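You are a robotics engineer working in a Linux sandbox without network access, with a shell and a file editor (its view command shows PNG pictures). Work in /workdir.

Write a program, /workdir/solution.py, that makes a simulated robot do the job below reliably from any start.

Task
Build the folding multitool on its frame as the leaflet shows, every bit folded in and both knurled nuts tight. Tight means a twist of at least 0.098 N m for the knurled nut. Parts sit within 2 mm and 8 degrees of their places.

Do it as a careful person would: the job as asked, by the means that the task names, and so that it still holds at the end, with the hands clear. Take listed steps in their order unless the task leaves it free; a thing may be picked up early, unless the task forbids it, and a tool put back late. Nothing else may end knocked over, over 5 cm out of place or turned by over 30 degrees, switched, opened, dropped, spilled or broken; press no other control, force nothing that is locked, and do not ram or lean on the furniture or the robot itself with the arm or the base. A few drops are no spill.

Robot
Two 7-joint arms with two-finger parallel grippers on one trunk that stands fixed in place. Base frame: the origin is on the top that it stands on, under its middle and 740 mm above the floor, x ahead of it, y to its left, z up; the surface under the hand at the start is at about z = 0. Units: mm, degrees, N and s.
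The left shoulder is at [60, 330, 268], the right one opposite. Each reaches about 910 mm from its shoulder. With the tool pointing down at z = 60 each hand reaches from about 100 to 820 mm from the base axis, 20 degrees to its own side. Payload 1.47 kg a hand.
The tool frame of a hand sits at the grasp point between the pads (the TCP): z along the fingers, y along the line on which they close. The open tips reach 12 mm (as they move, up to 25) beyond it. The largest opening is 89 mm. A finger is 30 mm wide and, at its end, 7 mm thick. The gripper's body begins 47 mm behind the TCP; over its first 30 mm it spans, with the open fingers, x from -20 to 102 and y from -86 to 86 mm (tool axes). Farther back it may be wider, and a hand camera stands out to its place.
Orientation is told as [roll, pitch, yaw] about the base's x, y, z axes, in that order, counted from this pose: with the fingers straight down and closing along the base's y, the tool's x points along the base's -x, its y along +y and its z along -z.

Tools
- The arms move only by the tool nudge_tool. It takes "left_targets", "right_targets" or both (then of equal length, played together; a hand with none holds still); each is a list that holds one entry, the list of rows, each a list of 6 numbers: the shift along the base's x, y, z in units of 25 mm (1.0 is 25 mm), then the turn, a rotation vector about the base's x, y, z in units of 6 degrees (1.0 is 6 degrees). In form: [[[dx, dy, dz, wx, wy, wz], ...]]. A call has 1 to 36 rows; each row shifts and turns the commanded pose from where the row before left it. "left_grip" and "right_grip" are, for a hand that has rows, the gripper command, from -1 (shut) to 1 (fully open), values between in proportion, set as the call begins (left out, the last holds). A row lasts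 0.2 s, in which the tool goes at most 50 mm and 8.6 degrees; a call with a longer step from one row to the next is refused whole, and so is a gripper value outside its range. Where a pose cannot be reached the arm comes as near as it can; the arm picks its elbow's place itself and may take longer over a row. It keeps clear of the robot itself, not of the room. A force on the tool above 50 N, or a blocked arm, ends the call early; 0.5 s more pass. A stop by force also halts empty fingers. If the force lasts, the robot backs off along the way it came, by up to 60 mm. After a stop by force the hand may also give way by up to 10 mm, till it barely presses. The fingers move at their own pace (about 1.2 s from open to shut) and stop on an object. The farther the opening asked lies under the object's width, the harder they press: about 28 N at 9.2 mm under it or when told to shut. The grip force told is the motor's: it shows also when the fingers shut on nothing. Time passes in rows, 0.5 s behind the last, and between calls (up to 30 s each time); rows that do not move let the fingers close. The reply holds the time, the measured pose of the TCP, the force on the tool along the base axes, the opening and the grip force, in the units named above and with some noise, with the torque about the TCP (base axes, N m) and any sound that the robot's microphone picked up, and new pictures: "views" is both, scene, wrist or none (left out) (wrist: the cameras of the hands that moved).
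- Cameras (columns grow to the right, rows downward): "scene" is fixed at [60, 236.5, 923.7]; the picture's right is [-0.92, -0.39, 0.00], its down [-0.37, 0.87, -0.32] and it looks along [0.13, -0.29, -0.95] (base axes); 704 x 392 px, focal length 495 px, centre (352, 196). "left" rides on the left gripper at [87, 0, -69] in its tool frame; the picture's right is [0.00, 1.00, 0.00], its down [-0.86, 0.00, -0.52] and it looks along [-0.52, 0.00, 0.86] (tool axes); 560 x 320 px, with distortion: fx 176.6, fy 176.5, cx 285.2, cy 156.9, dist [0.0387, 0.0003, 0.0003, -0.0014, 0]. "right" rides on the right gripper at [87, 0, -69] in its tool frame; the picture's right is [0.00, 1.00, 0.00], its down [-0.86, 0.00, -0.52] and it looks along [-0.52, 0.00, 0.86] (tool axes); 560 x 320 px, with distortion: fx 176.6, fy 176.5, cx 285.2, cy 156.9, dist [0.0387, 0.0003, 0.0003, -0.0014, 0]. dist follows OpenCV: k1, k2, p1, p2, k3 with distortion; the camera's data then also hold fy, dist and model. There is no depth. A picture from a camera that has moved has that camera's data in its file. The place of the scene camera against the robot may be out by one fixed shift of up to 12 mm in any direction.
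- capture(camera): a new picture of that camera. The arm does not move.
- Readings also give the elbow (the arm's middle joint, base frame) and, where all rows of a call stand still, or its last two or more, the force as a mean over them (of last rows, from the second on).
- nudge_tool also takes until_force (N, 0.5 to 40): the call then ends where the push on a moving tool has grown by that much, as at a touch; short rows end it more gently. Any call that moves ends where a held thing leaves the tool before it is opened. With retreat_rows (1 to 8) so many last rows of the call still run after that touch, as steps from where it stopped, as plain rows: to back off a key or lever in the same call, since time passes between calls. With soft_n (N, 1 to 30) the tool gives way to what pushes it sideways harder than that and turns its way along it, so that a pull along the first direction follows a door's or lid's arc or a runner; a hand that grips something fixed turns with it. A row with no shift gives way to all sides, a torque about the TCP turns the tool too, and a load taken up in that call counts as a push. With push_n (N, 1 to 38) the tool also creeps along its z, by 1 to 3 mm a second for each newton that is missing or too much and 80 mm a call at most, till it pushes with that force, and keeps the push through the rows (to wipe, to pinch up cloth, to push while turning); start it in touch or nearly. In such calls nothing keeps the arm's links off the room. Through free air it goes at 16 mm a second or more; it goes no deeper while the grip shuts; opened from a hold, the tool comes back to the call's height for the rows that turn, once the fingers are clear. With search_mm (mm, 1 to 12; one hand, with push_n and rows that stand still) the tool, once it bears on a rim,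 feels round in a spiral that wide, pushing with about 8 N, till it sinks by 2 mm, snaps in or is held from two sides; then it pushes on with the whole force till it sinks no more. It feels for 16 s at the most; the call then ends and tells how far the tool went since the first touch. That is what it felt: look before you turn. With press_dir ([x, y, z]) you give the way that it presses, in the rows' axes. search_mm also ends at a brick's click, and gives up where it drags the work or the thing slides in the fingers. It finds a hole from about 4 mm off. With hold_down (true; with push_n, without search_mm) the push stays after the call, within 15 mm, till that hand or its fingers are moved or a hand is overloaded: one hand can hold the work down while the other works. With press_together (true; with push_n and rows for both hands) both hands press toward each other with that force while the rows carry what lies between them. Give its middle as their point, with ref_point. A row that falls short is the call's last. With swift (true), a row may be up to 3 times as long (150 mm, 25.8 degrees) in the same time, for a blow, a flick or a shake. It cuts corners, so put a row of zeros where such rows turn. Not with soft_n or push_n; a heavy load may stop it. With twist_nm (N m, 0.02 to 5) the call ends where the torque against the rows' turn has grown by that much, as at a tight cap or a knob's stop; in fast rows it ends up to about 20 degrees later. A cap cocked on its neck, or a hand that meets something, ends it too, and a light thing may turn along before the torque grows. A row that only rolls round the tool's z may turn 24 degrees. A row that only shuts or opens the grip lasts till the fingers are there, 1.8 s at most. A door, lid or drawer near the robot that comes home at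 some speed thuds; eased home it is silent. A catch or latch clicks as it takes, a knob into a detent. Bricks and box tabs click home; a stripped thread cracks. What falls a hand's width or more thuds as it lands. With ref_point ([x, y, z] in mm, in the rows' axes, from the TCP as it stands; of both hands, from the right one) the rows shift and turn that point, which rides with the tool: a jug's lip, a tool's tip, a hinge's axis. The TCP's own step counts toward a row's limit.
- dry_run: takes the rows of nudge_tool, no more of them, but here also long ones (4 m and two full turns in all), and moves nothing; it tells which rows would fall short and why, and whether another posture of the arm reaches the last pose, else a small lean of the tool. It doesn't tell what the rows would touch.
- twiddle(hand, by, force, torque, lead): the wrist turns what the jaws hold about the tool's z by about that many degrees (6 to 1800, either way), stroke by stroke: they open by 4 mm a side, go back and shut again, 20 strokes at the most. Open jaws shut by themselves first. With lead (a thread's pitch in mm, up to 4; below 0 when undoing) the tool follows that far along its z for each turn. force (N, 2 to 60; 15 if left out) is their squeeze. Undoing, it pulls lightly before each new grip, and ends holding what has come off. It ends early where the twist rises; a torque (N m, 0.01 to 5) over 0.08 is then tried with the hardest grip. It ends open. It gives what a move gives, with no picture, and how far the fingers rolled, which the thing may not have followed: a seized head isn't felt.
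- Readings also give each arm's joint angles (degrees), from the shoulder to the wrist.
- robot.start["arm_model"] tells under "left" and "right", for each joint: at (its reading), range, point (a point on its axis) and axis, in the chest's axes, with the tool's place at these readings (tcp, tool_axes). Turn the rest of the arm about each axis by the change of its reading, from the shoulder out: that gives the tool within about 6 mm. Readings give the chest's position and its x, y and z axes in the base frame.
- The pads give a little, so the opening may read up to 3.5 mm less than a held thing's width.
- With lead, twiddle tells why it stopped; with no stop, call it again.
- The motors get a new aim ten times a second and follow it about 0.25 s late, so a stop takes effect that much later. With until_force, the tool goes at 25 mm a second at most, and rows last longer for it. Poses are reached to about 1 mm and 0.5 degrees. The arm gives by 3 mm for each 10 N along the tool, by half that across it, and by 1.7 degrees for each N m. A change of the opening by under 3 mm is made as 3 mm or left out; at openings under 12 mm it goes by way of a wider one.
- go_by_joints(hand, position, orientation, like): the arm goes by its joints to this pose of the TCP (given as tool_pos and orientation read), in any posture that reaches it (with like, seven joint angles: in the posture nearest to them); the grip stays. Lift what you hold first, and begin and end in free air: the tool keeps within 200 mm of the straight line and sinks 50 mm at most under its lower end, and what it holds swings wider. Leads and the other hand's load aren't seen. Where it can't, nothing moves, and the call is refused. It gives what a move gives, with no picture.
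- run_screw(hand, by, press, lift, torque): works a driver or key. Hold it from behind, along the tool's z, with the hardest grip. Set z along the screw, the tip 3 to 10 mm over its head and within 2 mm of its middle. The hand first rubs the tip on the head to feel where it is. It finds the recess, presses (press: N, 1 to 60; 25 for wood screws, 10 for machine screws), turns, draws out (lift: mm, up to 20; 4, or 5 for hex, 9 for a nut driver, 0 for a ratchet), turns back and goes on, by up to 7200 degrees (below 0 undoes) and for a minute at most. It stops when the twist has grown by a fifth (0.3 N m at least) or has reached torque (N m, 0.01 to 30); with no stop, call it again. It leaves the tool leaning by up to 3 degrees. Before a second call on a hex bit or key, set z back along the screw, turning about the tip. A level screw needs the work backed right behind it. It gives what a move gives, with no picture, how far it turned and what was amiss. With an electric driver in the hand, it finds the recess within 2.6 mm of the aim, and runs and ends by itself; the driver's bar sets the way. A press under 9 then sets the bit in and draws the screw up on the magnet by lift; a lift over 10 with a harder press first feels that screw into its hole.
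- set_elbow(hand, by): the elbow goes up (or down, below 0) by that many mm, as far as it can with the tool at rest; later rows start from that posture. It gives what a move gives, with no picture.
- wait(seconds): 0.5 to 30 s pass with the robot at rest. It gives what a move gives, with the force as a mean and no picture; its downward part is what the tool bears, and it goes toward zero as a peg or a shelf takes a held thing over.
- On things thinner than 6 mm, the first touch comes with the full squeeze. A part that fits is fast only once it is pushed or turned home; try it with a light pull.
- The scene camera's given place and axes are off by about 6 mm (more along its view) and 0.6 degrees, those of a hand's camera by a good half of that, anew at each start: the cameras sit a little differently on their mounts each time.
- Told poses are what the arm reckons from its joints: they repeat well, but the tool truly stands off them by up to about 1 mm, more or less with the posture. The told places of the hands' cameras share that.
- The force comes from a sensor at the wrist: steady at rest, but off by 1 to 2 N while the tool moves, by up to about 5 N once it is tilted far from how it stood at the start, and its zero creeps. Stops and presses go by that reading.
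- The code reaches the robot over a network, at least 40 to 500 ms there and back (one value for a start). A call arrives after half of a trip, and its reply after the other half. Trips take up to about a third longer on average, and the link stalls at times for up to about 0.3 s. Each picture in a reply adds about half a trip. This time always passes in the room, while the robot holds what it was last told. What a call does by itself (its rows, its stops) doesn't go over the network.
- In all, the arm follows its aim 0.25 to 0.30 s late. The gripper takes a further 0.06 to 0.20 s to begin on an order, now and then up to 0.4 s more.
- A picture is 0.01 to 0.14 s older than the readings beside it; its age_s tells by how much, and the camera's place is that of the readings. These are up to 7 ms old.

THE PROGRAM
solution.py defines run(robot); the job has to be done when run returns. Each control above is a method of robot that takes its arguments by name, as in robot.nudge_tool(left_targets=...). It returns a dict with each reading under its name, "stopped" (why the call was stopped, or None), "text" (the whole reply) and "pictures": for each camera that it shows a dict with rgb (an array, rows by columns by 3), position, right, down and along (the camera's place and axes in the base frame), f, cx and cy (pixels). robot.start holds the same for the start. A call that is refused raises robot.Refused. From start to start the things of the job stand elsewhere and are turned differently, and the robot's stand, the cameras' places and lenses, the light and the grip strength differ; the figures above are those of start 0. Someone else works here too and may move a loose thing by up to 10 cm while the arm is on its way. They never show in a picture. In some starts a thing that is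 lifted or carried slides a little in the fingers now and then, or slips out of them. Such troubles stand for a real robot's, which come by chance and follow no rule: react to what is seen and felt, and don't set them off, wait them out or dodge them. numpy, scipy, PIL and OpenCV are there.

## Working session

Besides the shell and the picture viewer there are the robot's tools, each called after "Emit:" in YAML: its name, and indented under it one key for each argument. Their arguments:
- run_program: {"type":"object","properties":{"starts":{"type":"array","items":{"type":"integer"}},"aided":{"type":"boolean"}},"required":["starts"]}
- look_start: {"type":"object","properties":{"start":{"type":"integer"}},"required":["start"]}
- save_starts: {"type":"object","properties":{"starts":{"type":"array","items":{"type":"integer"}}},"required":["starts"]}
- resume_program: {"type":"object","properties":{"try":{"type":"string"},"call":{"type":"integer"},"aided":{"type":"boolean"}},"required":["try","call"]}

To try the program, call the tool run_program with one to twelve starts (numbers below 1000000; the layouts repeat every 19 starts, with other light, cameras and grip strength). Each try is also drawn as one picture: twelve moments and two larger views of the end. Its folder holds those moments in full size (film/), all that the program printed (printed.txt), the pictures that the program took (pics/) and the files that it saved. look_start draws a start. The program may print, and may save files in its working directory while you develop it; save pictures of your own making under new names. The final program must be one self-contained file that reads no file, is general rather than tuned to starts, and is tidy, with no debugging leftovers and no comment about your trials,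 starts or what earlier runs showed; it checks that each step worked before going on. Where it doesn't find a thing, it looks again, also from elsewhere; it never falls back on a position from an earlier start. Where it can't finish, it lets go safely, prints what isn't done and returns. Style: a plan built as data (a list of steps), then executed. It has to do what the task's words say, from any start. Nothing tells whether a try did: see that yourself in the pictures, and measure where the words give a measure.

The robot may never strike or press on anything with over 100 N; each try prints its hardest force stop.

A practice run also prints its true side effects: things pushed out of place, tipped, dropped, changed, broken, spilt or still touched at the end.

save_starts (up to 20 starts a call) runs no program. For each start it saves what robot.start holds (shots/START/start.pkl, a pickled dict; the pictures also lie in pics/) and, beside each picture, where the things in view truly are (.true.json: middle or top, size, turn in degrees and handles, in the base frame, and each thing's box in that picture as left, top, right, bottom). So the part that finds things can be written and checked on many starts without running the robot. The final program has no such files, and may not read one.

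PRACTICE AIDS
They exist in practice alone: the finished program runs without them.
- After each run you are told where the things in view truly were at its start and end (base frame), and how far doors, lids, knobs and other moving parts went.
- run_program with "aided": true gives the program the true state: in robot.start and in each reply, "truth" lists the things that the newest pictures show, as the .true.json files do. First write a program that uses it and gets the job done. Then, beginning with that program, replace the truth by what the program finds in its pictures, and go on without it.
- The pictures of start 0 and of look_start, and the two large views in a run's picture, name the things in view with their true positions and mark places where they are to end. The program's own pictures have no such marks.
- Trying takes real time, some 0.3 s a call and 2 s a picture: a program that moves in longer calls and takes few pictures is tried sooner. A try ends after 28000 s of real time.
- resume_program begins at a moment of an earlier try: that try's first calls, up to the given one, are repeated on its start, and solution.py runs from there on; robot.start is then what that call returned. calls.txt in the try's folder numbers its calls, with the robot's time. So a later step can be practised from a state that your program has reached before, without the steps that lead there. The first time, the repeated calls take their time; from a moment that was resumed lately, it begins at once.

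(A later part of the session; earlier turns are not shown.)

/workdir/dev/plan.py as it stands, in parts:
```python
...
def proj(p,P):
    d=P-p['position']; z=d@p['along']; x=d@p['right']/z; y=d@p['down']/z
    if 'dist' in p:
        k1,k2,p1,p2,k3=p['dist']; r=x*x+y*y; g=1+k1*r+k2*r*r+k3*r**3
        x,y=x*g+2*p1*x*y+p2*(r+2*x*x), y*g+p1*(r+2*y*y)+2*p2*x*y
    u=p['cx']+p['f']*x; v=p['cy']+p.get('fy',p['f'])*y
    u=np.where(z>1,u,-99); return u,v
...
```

```bash
cd /workdir; ls runs; for d in runs/01[1-8]_*; do echo $d; grep -v "^right grip" $d/printed.txt | cut -c1-130 | awk '{printf "%s\n",$0}' ; done | sed 's/yaw -90.0 //; s/rel //' | awk 'NR<=400'  > /tmp/o.txt; wc /tmp/o.txt; head -70 /tmp/o.txt
```

```text
002_start0
003_start0
004_start0
005_start0
006_start0
007_start0
008_start0
009_start1
010_start1
011_start0
011_start1
011_start2
011_start3
011_start4
011_start5
011_start6
011_start7
  256  2723 12776 /tmp/o.txt
runs/011_start0
spacer up 9.2 [ 0.5  0.3 25. ] tilt 0 gap 11.9 
  a 10.5 [ 1.1  1.1 24.1] tilt 0 gap 11.9 
  b 11.9 [ 0.1  1.  24.2] tilt 0 gap 11.9 
  b 13.3 [ 0.9  1.1 25. ] tilt 0 gap 11.9 
  b 14.5 [ 0.8  0.9 24.5] tilt 0 gap 11.9 
  b 15.6 [ 0.3  0.9 24. ] tilt 0 gap 11.9 
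spacer up 24.9 [ 0.6  0.4 24.5] tilt 0 gap 11.9 
  a 26.1 [ 0.3  0.9 23.8] tilt 0 gap 11.9 
  b 27.9 [ 1.2  0.8 24.1] tilt 0 gap 11.9 
  b 29.1 [ 0.4  1.3 24.5] tilt 0 gap 11.9 
  b 30.4 [ 0.7 -0.1 24.3] tilt 0 gap 11.9 
  b 31.4 [ 0.6  1.2 23.9] tilt 0 gap 11.9 
green up 43.2 [-4.2  0.4 25.1] tilt 0 gap 6.8 
  a 44.5 [-3.5  0.7 24.2] tilt 0 gap 6.8 
  b 45.9 [-3.6  0.1 24.8] tilt 0 gap 6.8 
  b 47.2 [-4.2  1.4 25. ] tilt 0 gap 6.8 
  b 49.3 [-3.9  0.8 25. ] tilt 0 gap 6.8 
  b 50.3 [-3.7  0.5 24.3] tilt 0 gap 6.8 
purple up 60.8 [-4.1  0.5 24.8] tilt 0 gap 6.8 
  a 62.1 [-4.4  0.4 24.5] tilt 0 gap 6.8 
  b 63.7 [-4.   0.9 24.5] tilt 0 gap 6.8 
  b 65.7 [-3.7  0.7 24.5] tilt 0 gap 6.8 
  b 68.3 [-4.   0.8 25. ] tilt 0 gap 6.8 
  b 70.2 [-3.5  1.2 24.3] tilt 0 gap 6.8 
right to [ 355. -165.   58.] at [354.9, -164.5, 55.0] [-0.3, 0.1, -90.0] F [0.0, 0.3, -0.2] M [-0.05, -0.01, -0.01] gap 0.0 22.7 t
plate up 80.3 [-0.6  0.3 32. ] tilt 0 gap 0.0 stopped in row 3 (right hand): the held thing left the tool; the comma
  a 81.5 [-0.3  0.7 87. ] tilt 0 gap 0.0 
  b 83.9 [-160.3   35.    86.9] tilt 0 gap 0.0 
  b 85.3 [-60.   35.   57.1] tilt 0 gap 0.0 
  b 87.1 [-0.9 -0.  87.4] tilt 0 gap 0.0 
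  b 88.2 [-0.8 -0.  38.9] tilt 0 gap 0.0 
runs/011_start1
spacer up 10.6 [ 0.6 -0.1 24.1] tilt 0 gap 11.8 
  a 12.5 [ 0.9 -0.6 24.1] tilt 0 gap 11.8 
  b 14.3 [ 0.1 -0.7 24.4] tilt 0 gap 11.8 
  b 15.9 [ 0.8 -0.1 24.3] yaw -89.0 tilt 0 gap 11.8 
  b 17.5 [ 1.1 -0.3 24.8] yaw -89.0 tilt 1 gap 11.8 
  b 18.9 [-0.  -0.9 23.9] yaw -89.0 tilt 0 gap 11.8 
spacer up 31.0 [ 0.8  0.  24.1] yaw -89.0 tilt 1 gap 11.8 
  a 33.0 [ 0.4 -0.5 25. ] yaw -89.0 tilt 1 gap 11.8 
right to [370.  -5. 110.] at [368.2, -6.6, 110.3] [-0.2, -0.3, -90.0] F [0.5, -0.3, 0.1] M [0.05, 0.09, 0.0] gap 0.0 21.7 t 35.0 s
  b 35.0 [-62.9 -29.9  98.7] yaw -79.0 tilt 0 gap 0.0 stopped in row 5 (right hand): the held thing left the tool; the comma
green up 60.4 [-3.8 -0.7 22.9] tilt 1 gap 6.7 
  a 62.5 [-3.7 -0.3 23.7] tilt 1 gap 6.7 
right to [370.  -5. 110.] at [371.7, -3.8, 110.2] [-0.2, -0.1, -90.0] F [0.6, 0.0, -0.1] M [0.0, 0.09, 0.0] gap 0.0 22.0 t 64.3 st
  b 64.3 [ 32.  -20.4  98.2] tilt 0 gap 0.0 stopped in row 4 (right hand): the held thing left the tool; the comma
purple up 87.3 [-2.  -0.6 22.2] yaw -91.0 tilt 0 gap 6.7 
  a 89.3 [-1.6 -0.3 21.9] tilt 0 gap 6.7 
  b 91.0 [-2.3 -0.5 22. ] tilt 0 gap 6.7 
  b 92.5 [-2.3 -1.  21.4] tilt 0 gap 6.7 
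  b 94.7 [-2.4 -0.4 22.3] tilt 0 gap 6.7 
  b 96.8 [-2.5 -0.1 22.2] tilt 0 gap 6.7 
plate up 110.9 [ 0.8  0.  22.9] tilt 0 gap 15.9 
  a 112.9 [ 0.5 -1.  22.3] tilt 0 gap 15.9 
  b 114.8 [ 0.5 -0.2 23. ] tilt 0 gap 15.9 
  b 116.5 [ 0.1 -0.2 22.3] tilt 0 gap 15.9 
  b 118.1 [ 1.1 -0.5 22.3] tilt 0 gap 15.9 
  b 119.4 [ 1.1 -0.6 22.1] tilt 0 gap 15.9 
runs/011_start2
spacer up 9.3 [-0.4 -0.1 24.4] tilt 0 gap 12.0 
  a 10.5 [-0.3 -0.4 23.9] tilt 0 gap 12.0 
  b 12.0 [-0.2 -0.2 23.5] tilt 0 gap 12.0 
  b 13.3 [-0.3 -0.2 23.6] tilt 0 gap 12.0 
  b 14.5 [ 0.  -0.5 23.8] tilt 0 gap 12.0 
  b 15.6 [-0.2 -0.5 24. ] tilt 0 gap 12.0 
spacer up 25.2 [-0.2 -0.1 23.9] tilt 0 gap 12.0 
  a 26.4 [-0.1 -0.  24.1] tilt 0 gap 12.0 
  b 28.9 [-0.5 -0.3 24.1] tilt 0 gap 12.0 
  b 31.0 [-0.   0.2 23.1] tilt 0 gap 12.0 
```

```bash
cd /workdir; ls; ls dev runs v; cat dev/base1.py; cat dev/plan.py; cat dev/sheet.py
```

```text
dev
pics
runs
shots
solution.py
start0
v
dev:
base0.py
base1.py
plan.py
sheet.py

runs:
002_start0
003_start0
004_start0
005_start0
006_start0
007_start0
008_start0
009_start1
010_start1
011_start0
011_start1
011_start2
011_start3
011_start4
011_start5
011_start6
011_start7

v:
a.png
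b.png
sc0.png
sc12.png
sc18.png
sc6.png
import numpy as np, cv2, pickle, json
from scipy.spatial.transform import Rotation as Rot
R0=np.diag([-1.,1,-1])
def rot(roll=0,pitch=0,yaw=0): return Rot.from_euler('xyz',[roll,pitch,yaw],degrees=True).as_matrix()@R0
def G(gap): return float(np.clip((gap+0.6)/89.9*2-1,-1,1))
class Bot:
    def __init__(s,robot):
        s.r=robot; s.last=robot.start; s.n=0
        s.cmd={h:s.pose(h) for h in('left','right')}
        s.yaw={h:s.last[h+'_orientation'][2] for h in('left','right')}
    def pose(s,h):
        return np.array(s.last[h+'_tool_pos'],float), rot(*s.last[h+'_orientation'])
    def rep(s,h,m=''):
        l=s.last
        print(h,m,'at',l[h+'_tool_pos'],l[h+'_orientation'],'F',l[h+'_wrist_force'],'M',l[h+'_moment'],'gap',l[h+'_finger_gap'],l[h+'_grip_force'],'t',l['t'],(l['stopped'] or '')[:90],[x for x in l['text'].split('\n') if 'sound' in x or 'hear' in x])
    def move(s,h,p=None,yaw=None,R=None,grip=None,step=40,astep=8,n=None,still=0,quiet=False,**kw):
        p0,Ra=s.cmd[h]
        p=p0 if p is None else np.array(p,float)
        if yaw is not None:
            w=np.array([0,0,yaw-s.yaw[h]]); s.yaw[h]=yaw; R=Rot.from_rotvec(w,degrees=True).as_matrix()@Ra
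            if np.linalg.norm(p-p0)<0.01: astep=20
        elif R is not None: w=Rot.from_matrix(R@Ra.T).as_rotvec(degrees=True)
        else: w=np.zeros(3); R=Ra
        d=p-p0
        if n is None: n=max(1,int(np.ceil(np.linalg.norm(d)/step)),int(np.ceil(np.linalg.norm(w)/astep)))
        rows=[list(d/n/25)+list(w/n/6)]*n+[[0]*6]*still
        s.cmd[h]=(p,R)
        while rows:
            a={h+'_targets':[rows[:36]]}; rows=rows[36:]
            if grip is not None:a[h+'_grip']=grip
            s.last=s.r.nudge_tool(**a,**kw)
            if s.last['stopped']:
                q=s.pose(h)[0]; u=d/max(np.linalg.norm(d),1e-9); s.cmd[h]=(p0+u*((q-p0)@u),R); break
        if not quiet or s.last['stopped']: s.rep(h,'to %s'%np.round(p,1))
        return s.last
    def sync(s,h): s.cmd[h]=(s.pose(h)[0],s.cmd[h][1])
    def grip(s,h,gap):
        s.last=s.r.nudge_tool(**{h+'_targets':[[[0]*6]],h+'_grip':G(gap)}); s.rep(h,'grip %s'%gap)
    def shot(s,cam,name):
        r=s.r.capture(camera=cam)
        r['state']=s.last
        pickle.dump(r,open(name+'.pkl','wb'))
        return r
    def truth(s,r,name):
        for t in r.get('truth',[]):
            if name in t['name']: print('   truth',{k:v for k,v in t.items() if k!='box'})
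import pickle,cv2,numpy as np
def proj(p,P):
    d=P-p['position']; z=d@p['along']; x=d@p['right']/z; y=d@p['down']/z
    if 'dist' in p:
        k1,k2,p1,p2,k3=p['dist']; r=x*x+y*y; g=1+k1*r+k2*r*r+k3*r**3
        x,y=x*g+2*p1*x*y+p2*(r+2*x*x), y*g+p1*(r+2*y*y)+2*p2*x*y
    u=p['cx']+p['f']*x; v=p['cy']+p.get('fy',p['f'])*y
    u=np.where(z>1,u,-99); return u,v
def plan(p,x0,x1,y0,y1,z,res):
    X,Y=np.meshgrid(np.arange(x1,x0,-res),np.arange(y1,y0,-res),indexing='ij')
    u,v=proj(p,np.stack([X,Y,X*0+z],-1))
    return cv2.remap(p['rgb'],u.astype('f4'),v.astype('f4'),cv2.INTER_LINEAR)
import sys,pickle,cv2,numpy as np
# usage: sheet.py rundir cols zoom x0 y0 x1 y1 names...
d=sys.argv[1]; cols=int(sys.argv[2]); k=float(sys.argv[3]); x0,y0,x1,y1=map(int,sys.argv[4:8])
ims=[]
for n in sys.argv[8:]:
    r=pickle.load(open(f'{d}/{n}.pkl','rb')); p=list(r['pictures'].values())[0]
    im=cv2.resize(np.ascontiguousarray(p['rgb'][y0:y1,x0:x1,::-1]),None,fx=k,fy=k,interpolation=cv2.INTER_CUBIC)
    cv2.putText(im,n,(5,20),0,0.6,(0,255,255),1); ims.append(im)
while len(ims)%cols: ims.append(ims[0]*0)
cv2.imwrite('/workdir/v/a.png',np.vstack([np.hstack(ims[i:i+cols]) for i in range(0,len(ims),cols)]))
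```

```bash
cd /workdir; cat shots/0/pics/000_scene.true.json | head -c 5000; echo; ls shots/0/pics; cat shots/0/pics/000_left.json
```

```text
{"time_s": 0.0, "things": [{"name": "blue hex bit", "centre": [305.0, 214.0, 24.0], "size": [67.0, 14.0, 5.0], "yaw": -90.0, "tilt": 0, "foot_top_z": [21.0, 26.0], "box": [225, 275, 246, 311]}, {"name": "green star bit", "centre": [250.0, 113.0, 24.0], "size": [67.0, 14.0, 5.0], "yaw": -90.0, "tilt": 0, "foot_top_z": [21.0, 26.0], "box": [277, 238, 296, 271]}, {"name": "red hex bit", "centre": [195.0, 213.0, 24.0], "size": [67.0, 14.0, 5.0], "yaw": -90.0, "tilt": 0, "foot_top_z": [21.0, 26.0], "box": [281, 300, 300, 336]}, {"name": "brass spacer", "centre": [195.0, -205.0, 24.0], "size": [12.0, 12.0, 5.0], "yaw": -90.0, "tilt": 0, "foot_top_z": [21.0, 26.0], "box": [376, 119, 382, 126]}, {"name": "purple cross bit", "centre": [360.0, 114.0, 24.0], "size": [67.0, 14.0, 5.0], "yaw": -90.0, "tilt": 0, "foot_top_z": [21.0, 26.0], "box": [224, 216, 243, 248]}, {"name": "brass spacer", "centre": [243.0, -115.0, 24.0], "size": [12.0, 12.0, 5.0], "yaw": -90.0, "tilt": 0, "foot_top_z": [21.0, 26.0], "box": [337, 148, 343, 155]}, {"name": "orange hex bit", "centre": [250.0, 213.0, 24.0], "size": [67.0, 14.0, 5.0], "yaw": -90.0, "tilt": 0, "foot_top_z": [21.0, 26.0], "box": [253, 288, 272, 323]}, {"name": "brass spacer", "centre": [243.0, -160.0, 24.0], "size": [12.0, 12.0, 5.0], "yaw": -90.0, "tilt": 0, "foot_top_z": [21.0, 26.0], "box": [346, 129, 352, 136]}, {"name": "black side plate", "centre": [355.0, -165.0, 23.0], "size": [90.0, 16.0, 4.0], "yaw": -90.0, "tilt": 0, "foot_top_z": [21.0, 25.0], "box": [288, 93, 311, 130]}, {"name": "knurled nut", "centre": [119.0, 100.0, 5.0], "size": [16.0, 16.0, 10.0], "yaw": -78.0, "tilt": 0, "foot_top_z":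 [0.0, 11.0], "box": [351, 273, 359, 281]}, {"name": "knurled nut", "centre": [406.0, -182.0, 14.0], "size": [16.0, 16.0, 10.0], "yaw": -155.0, "tilt": 0, "foot_top_z": [9.0, 20.0], "box": [277, 94, 285, 103]}, {"name": "multitool leaflet", "centre": [551.0, -18.0, 133.0], "size": [420.0, 193.0, 265.0], "yaw": -92.0, "tilt": 0, "foot_top_z": [0.0, 265.0], "box": [75, 0, 272, 252]}, {"name": "multitool frame", "centre": [260.0, -5.0, 45.0], "size": [90.0, 16.0, 40.0], "yaw": -90.0, "tilt": 0, "foot_top_z": [25.0, 65.0], "box": [296, 171, 321, 217]}, {"name": "multitool job board", "centre": [285.0, -5.0, 14.0], "size": [560.0, 270.0, 29.0], "yaw": -90.0, "tilt": 0, "foot_top_z": [0.0, 29.0], "box": [168, 59, 413, 361]}]}
000_left.json
000_left.png
000_left.true.json
000_right.json
000_right.png
000_right.true.json
000_scene.json
000_scene.png
000_scene.true.json
{"position": [277.9, 141.4, 429.3], "right": [-0.0021, 1.0, -0.0002], "down": [0.8565, 0.002, 0.5163], "along": [0.5163, 0.0009, -0.8565], "f": 176.6, "cx": 285.2, "cy": 156.9, "fy": 176.5, "dist": [0.0387, 0.0003, 0.0003, -0.0014, 0], "model": "radial", "age_s": 0.027}
```

View /workdir/start0/pics/000_scene.png

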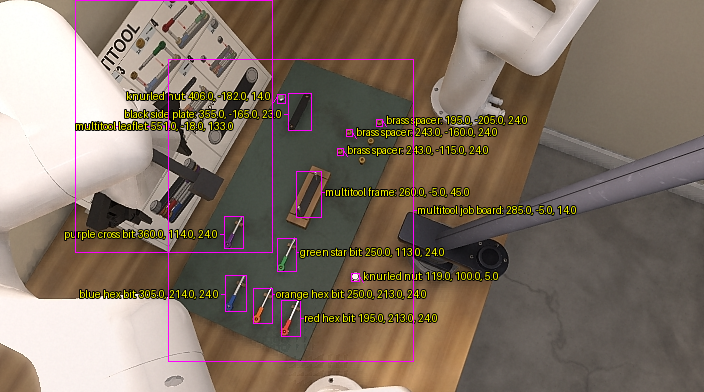

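```bash
cd /workdir; ls runs/002_start0 runs/004_start0 runs/005_start0 runs/011_start2; python dev/sheet.py runs/002_start0 2 1.5 0 0 560 320 part0 part1 part2 part3 part4 part5 part6 part7
```

```text
runs/002_start0:
calls.txt
film
film.png
leaf0.pkl
leaf1.pkl
leaf2.pkl
leaf3.pkl
leaf4.pkl
leaf5.pkl
leaf6.pkl
leaf7.pkl
part0.pkl
part1.pkl
part2.pkl
part3.pkl
part4.pkl
part5.pkl
part6.pkl
part7.pkl
pics
printed.txt
solution.py

runs/004_start0:
b0.pkl
b1.pkl
b2.pkl
b3.pkl
b4.pkl
b5.pkl
calls.txt
film
film.png
pics
printed.txt
s0.pkl
s1.pkl
s2.pkl
s3.pkl
s4.pkl
s5.pkl
solution.py

runs/005_start0:
blue_0_down.pkl
blue_after.pkl
calls.txt
film
film.png
green_0_down.pkl
green_after.pkl
nut0.pkl
orange_0_down.pkl
orange_after.pkl
pics
plate_0_down.pkl
plate_0_stuck.pkl
plate_after.pkl
printed.txt
purple_0_down.pkl
purple_after.pkl
red_0_down.pkl
red_0_stuck.pkl
red_after.pkl
solution.py
spacer_0_down.pkl
spacer_1_down.pkl
spacer_2_down.pkl
spacer_2_stuck.pkl
spacer_3_down.pkl
spacer_4_down.pkl
spacer_4_stuck.pkl

runs/011_start2:
calls.txt
film
film.png
green0.pkl
green1.pkl
pics
plate0.pkl
plate1.pkl
printed.txt
purple0.pkl
purple1.pkl
solution.py
spacer0.pkl
spacer1.pkl
```

View /workdir/v/a.png

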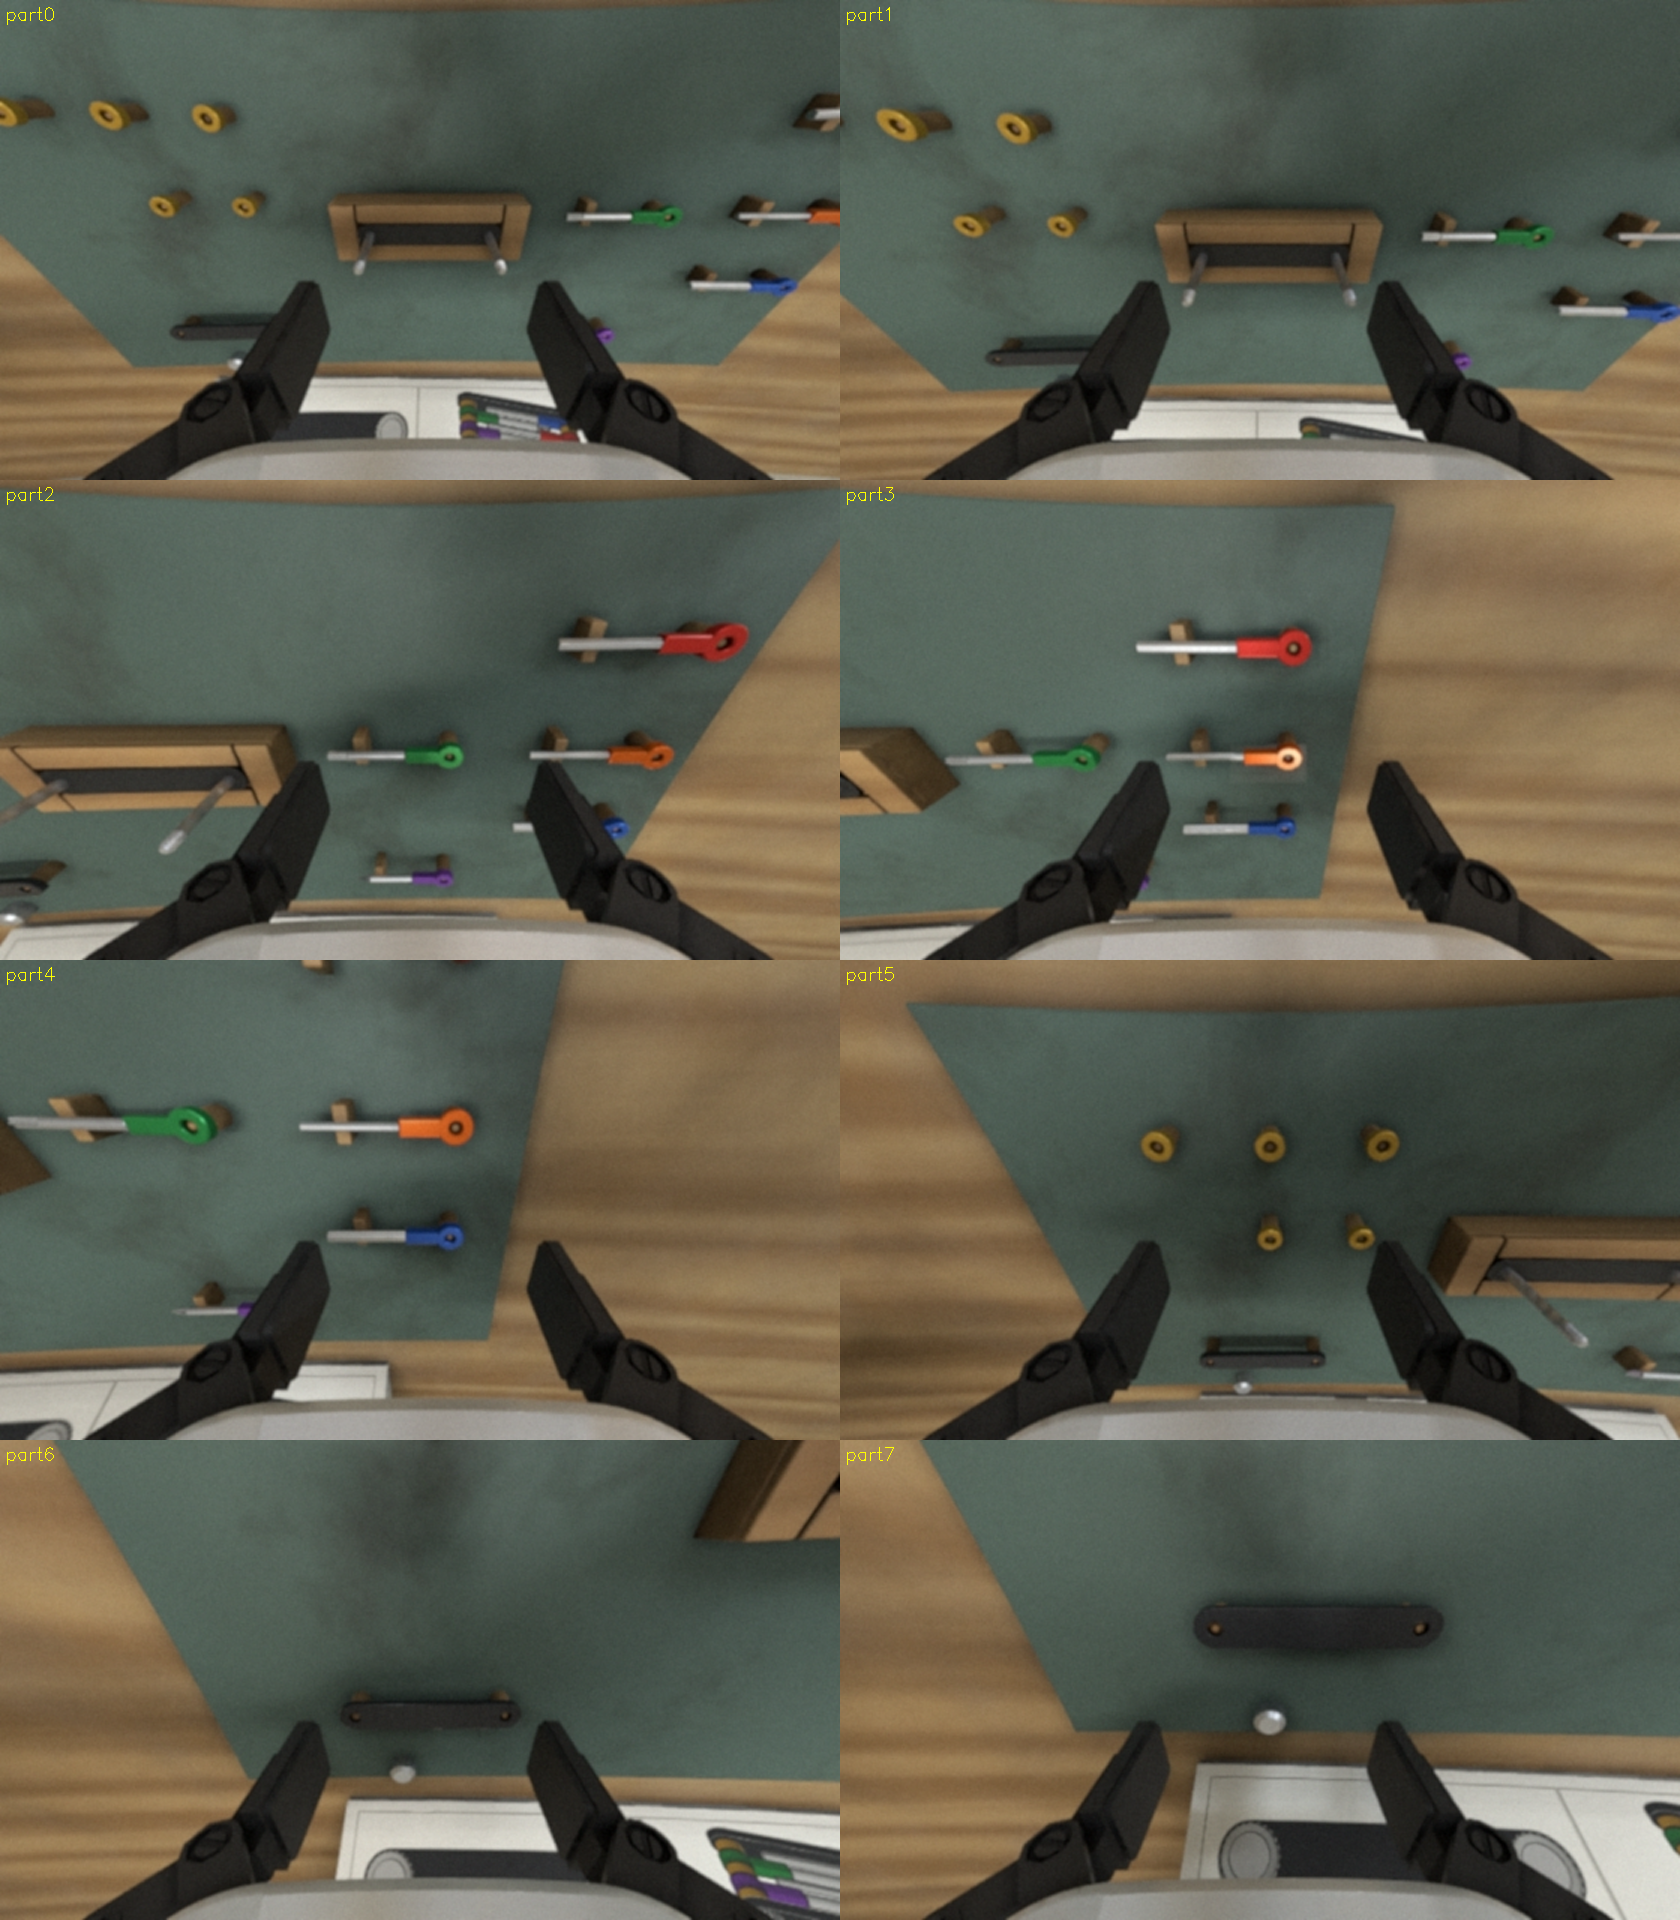

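```bash
cd /workdir; cat > dev/leaf.py <<'E'
import pickle,json,cv2,numpy as np,sys
sys.path.insert(0,'dev')
from plan import proj
tiles=[]
for s in range(19):
    st=pickle.load(open(f'shots/{s}/start.pkl','rb'))
    L=None
    for c in('left','right','scene'):
        for t in json.load(open(f'shots/{s}/pics/000_{c}.true.json'))['things']:
            if 'leaflet' in t['name']: L=t
    c=np.array(L['centre']); a=np.radians(L['yaw']); u=np.array([np.cos(a),np.sin(a),0]); n=np.array([-np.sin(a),np.cos(a),0])
    if n[0]<0:n=-n
    o=c-n*96.5; o[2]=0
    up=n*np.sin(np.radians(27))+np.array([0,0,np.cos(np.radians(27))])
    A,B=np.meshgrid(np.arange(-210,210,1.0),np.arange(297,0,-1.0))
    P=o+A[...,None]*u+B[...,None]*up
    best=None
    for cam in('left','right','scene'):
        p=st['pictures'][cam]
        p={k:(np.array(v) if k in('position','right','down','along') else v) for k,v in p.items()}
        uu,vv=proj(p,P)
        im=cv2.remap(p['rgb'],uu.astype('f4'),vv.astype('f4'),cv2.INTER_CUBIC)
        hsv=cv2.cvtColor(im,cv2.COLOR_RGB2HSV)
        sc=((hsv[...,1]>120)&(hsv[...,0]>40)&(hsv[...,0]<150)&(hsv[...,2]>60)).sum()
        if best is None or sc>best[0]: best=(sc,im,cam)
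    im=np.ascontiguousarray(best[1][...,::-1]); cv2.putText(im,f'{s} {best[2]}',(5,15),0,0.5,(0,0,255),1); tiles.append(im)
tiles.append(tiles[0]*0)
cv2.imwrite('v/a.png',np.vstack([np.hstack(tiles[i:i+4]) for i in range(0,20,4)]))
E
python dev/leaf.py
```

```text
(no output)
```

View /workdir/v/a.png

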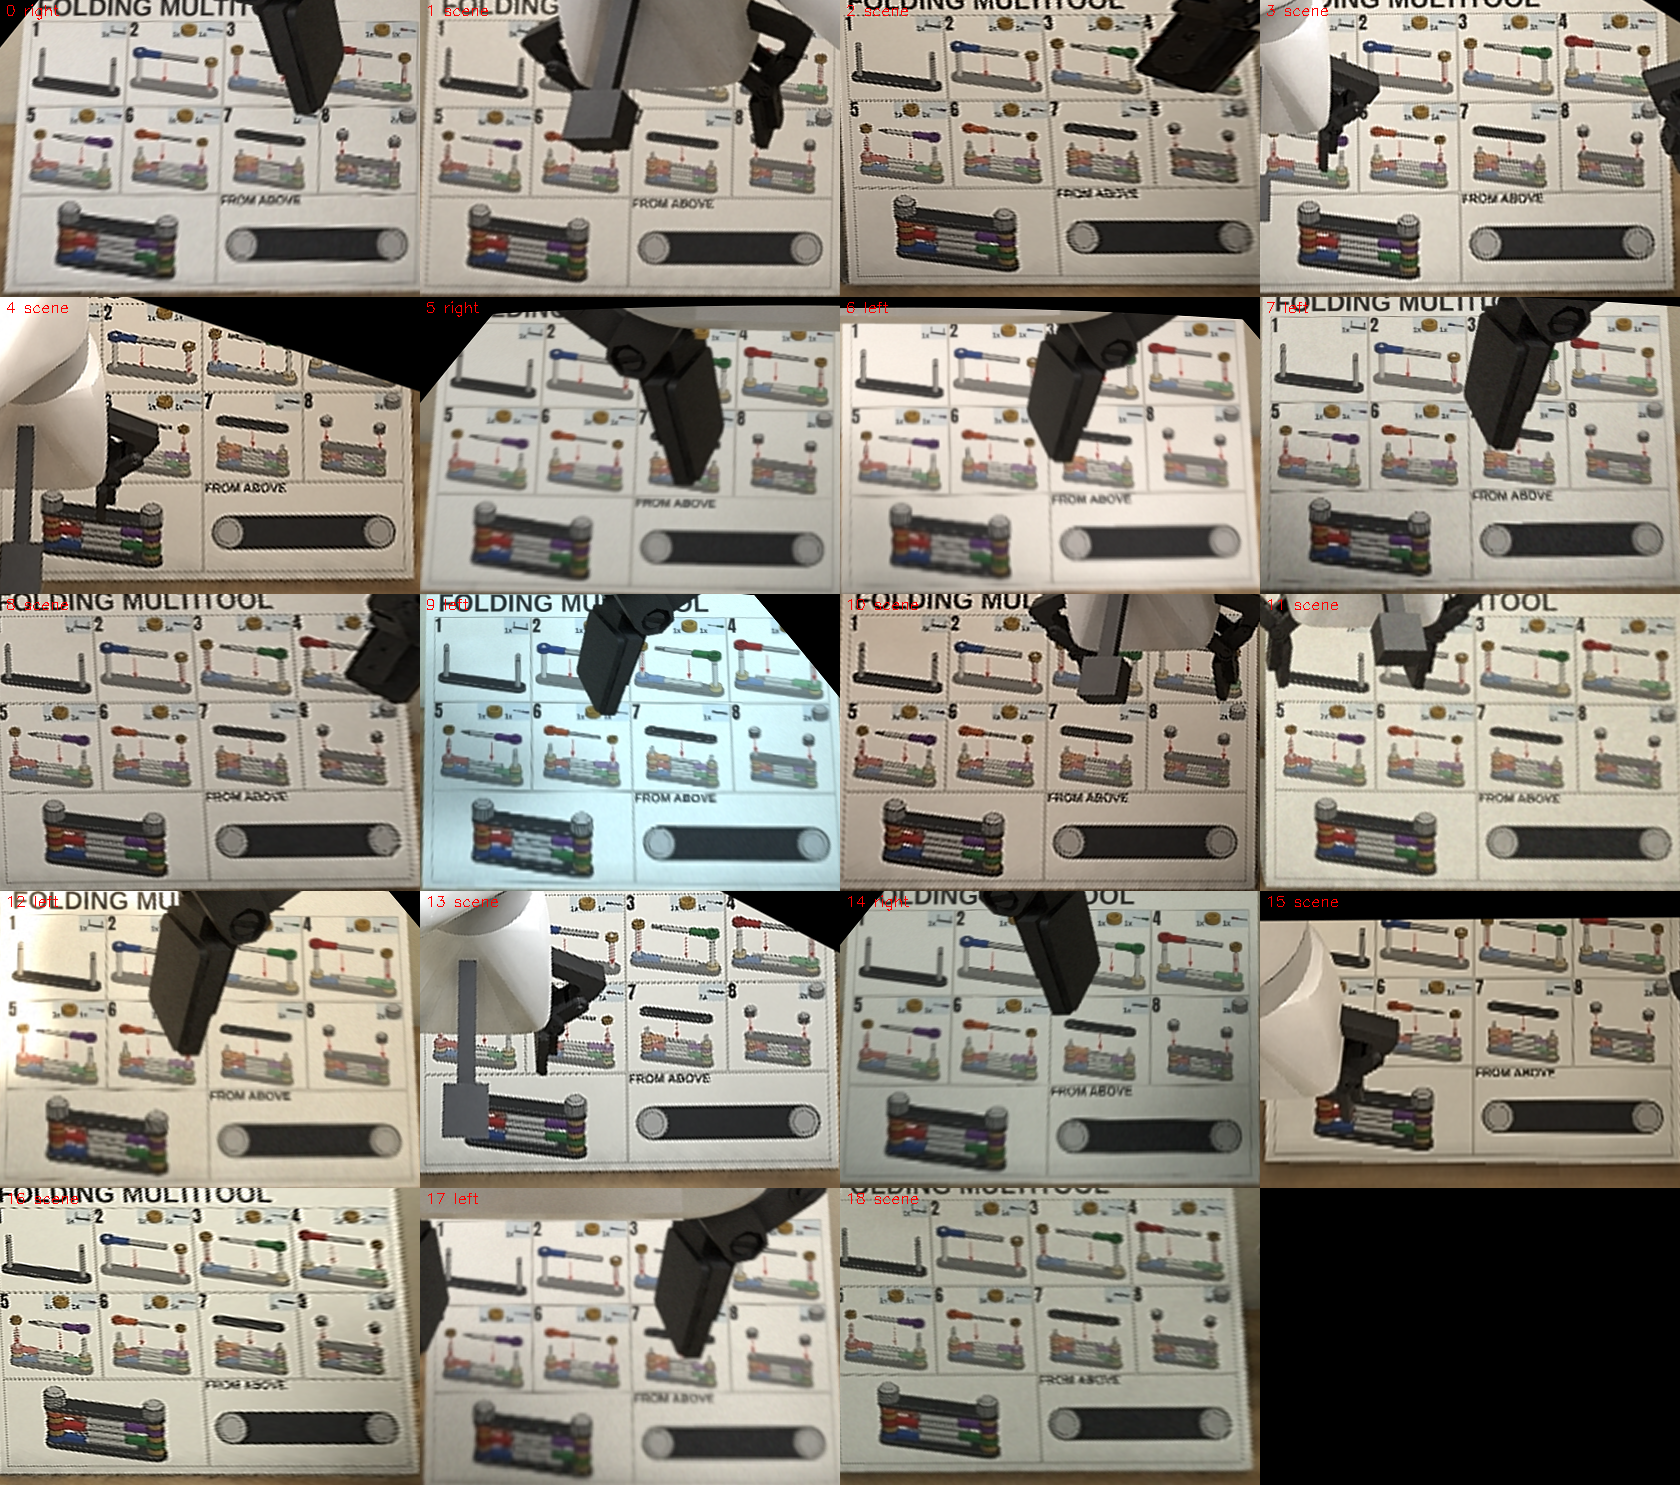

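```bash
cd /workdir; python dev/sheet.py runs/005_start0 3 2 140 40 420 300 blue_0_down blue_after spacer_0_down green_0_down spacer_2_stuck red_0_stuck orange_after plate_0_stuck plate_0_down plate_after nut0; cat runs/005_start0/solution.py | sed -n 45,200p; tail -5 runs/005_start0/calls.txt | cut -c1-250
```

```text
        for t in r.get('truth',[]):
            if name in t['name']: print('   truth',{k:v for k,v in t.items() if k!='box'})
TIP=25.5
def settle(b,h,p,tol=0.25):
    p=np.array(p,float)
    b.move(h,p,quiet=True)
    for i in range(4):
        e=p-b.pose(h)[0]
        if np.hypot(*e[:2])<tol: break
        c=b.cmd[h][0]+e*0.5*np.array([1,1,1]); c[2]+= (1.0 if i%2==0 else -1.0)
        b.move(h,c,quiet=True)
    b.rep(h,'settled %s'%p)
    return b.cmd[h][0].copy()
def pick(b,h,xy,yaw,zb,gap):
    b.move(h,[*xy,120],yaw=yaw,grip=G(gap),quiet=True)
    c=settle(b,h,[*xy,zb+1+TIP+1])
    b.move(h,c+[0,0,zb+1+TIP-b.pose(h)[0][2]],quiet=True)
    b.grip(h,0)
    b.move(h,b.cmd[h][0]+[0,0,10],step=4,quiet=True)
    b.move(h,[*xy,110],quiet=True)
def place(b,h,xy,yaw,zb,gap,name):
    b.move(h,[*xy,110],yaw=yaw,quiet=True)
    c=settle(b,h,[*xy,65+1+TIP+2])
    b.move(h,[*c[:2],zb+1+TIP+0.3],step=2,until_force=3)
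    if b.pose(h)[0][2]>zb+1+TIP+4:
        b.shot(h,name+'_stuck')
        b.last=b.r.nudge_tool(**{h+'_targets':[[[0]*6]*3]},push_n=5,search_mm=3); b.rep(h,'search'); print(b.last['text'][:400],b.last['stopped'])
        b.sync(h)
    r=b.shot(h,name+'_down'); b.truth(r,name.split('_')[0])
    b.grip(h,gap)
    b.move(h,[*xy,110],quiet=True)
def run(robot):
    b=Bot(robot)
    PL=(300,400,250);PR=(300,-400,250)
    b.move('left',PL,grip=G(24))
    eyes=dict(blue=(305,240),green=(250,140),red=(195,240),purple=(360,140),orange=(250,240))
    sp=[(243,-115),(243,-160),(195,-115),(195,-160),(195,-205)]
    for k,(n,e) in enumerate(eyes.items()):
        s=1 if k%2==0 else -1
        z=29+5*k
        pick(b,'right',sp[k],-90,21,24)
        place(b,'right',(260,-5-37*s),-90,z,22,f'spacer_{k}')
        b.move('right',PR,quiet=True)
        pick(b,'left',(e[0],e[1]-23),270,21,24)
        place(b,'left',(260,-5+s*14),270 if s>0 else 90,z,18,n+'_0')
        r=b.shot('left',n+'_after'); b.truth(r,'bit')
        b.move('left',PL,quiet=True)
    pick(b,'right',(355,-165),-90,21,30)
    place(b,'right',(260,-5),-90,54,28,'plate_0')
    r=b.shot('right','plate_after'); b.truth(r,'')
    pick(b,'right',(406,-182),0,9.5,30)
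    h='right'
    b.move(h,[260,-42,110],yaw=-90)
    b.shot(h,'nut0')
    c=settle(b,h,[260,-42,65+1.5+TIP+2])
    print('MARK')
248 384.4 s nudge_tool
249 385.4 s nudge_tool
250 388.5 s nudge_tool
251 388.6 s capture
252 389.5 s nudge_tool
```

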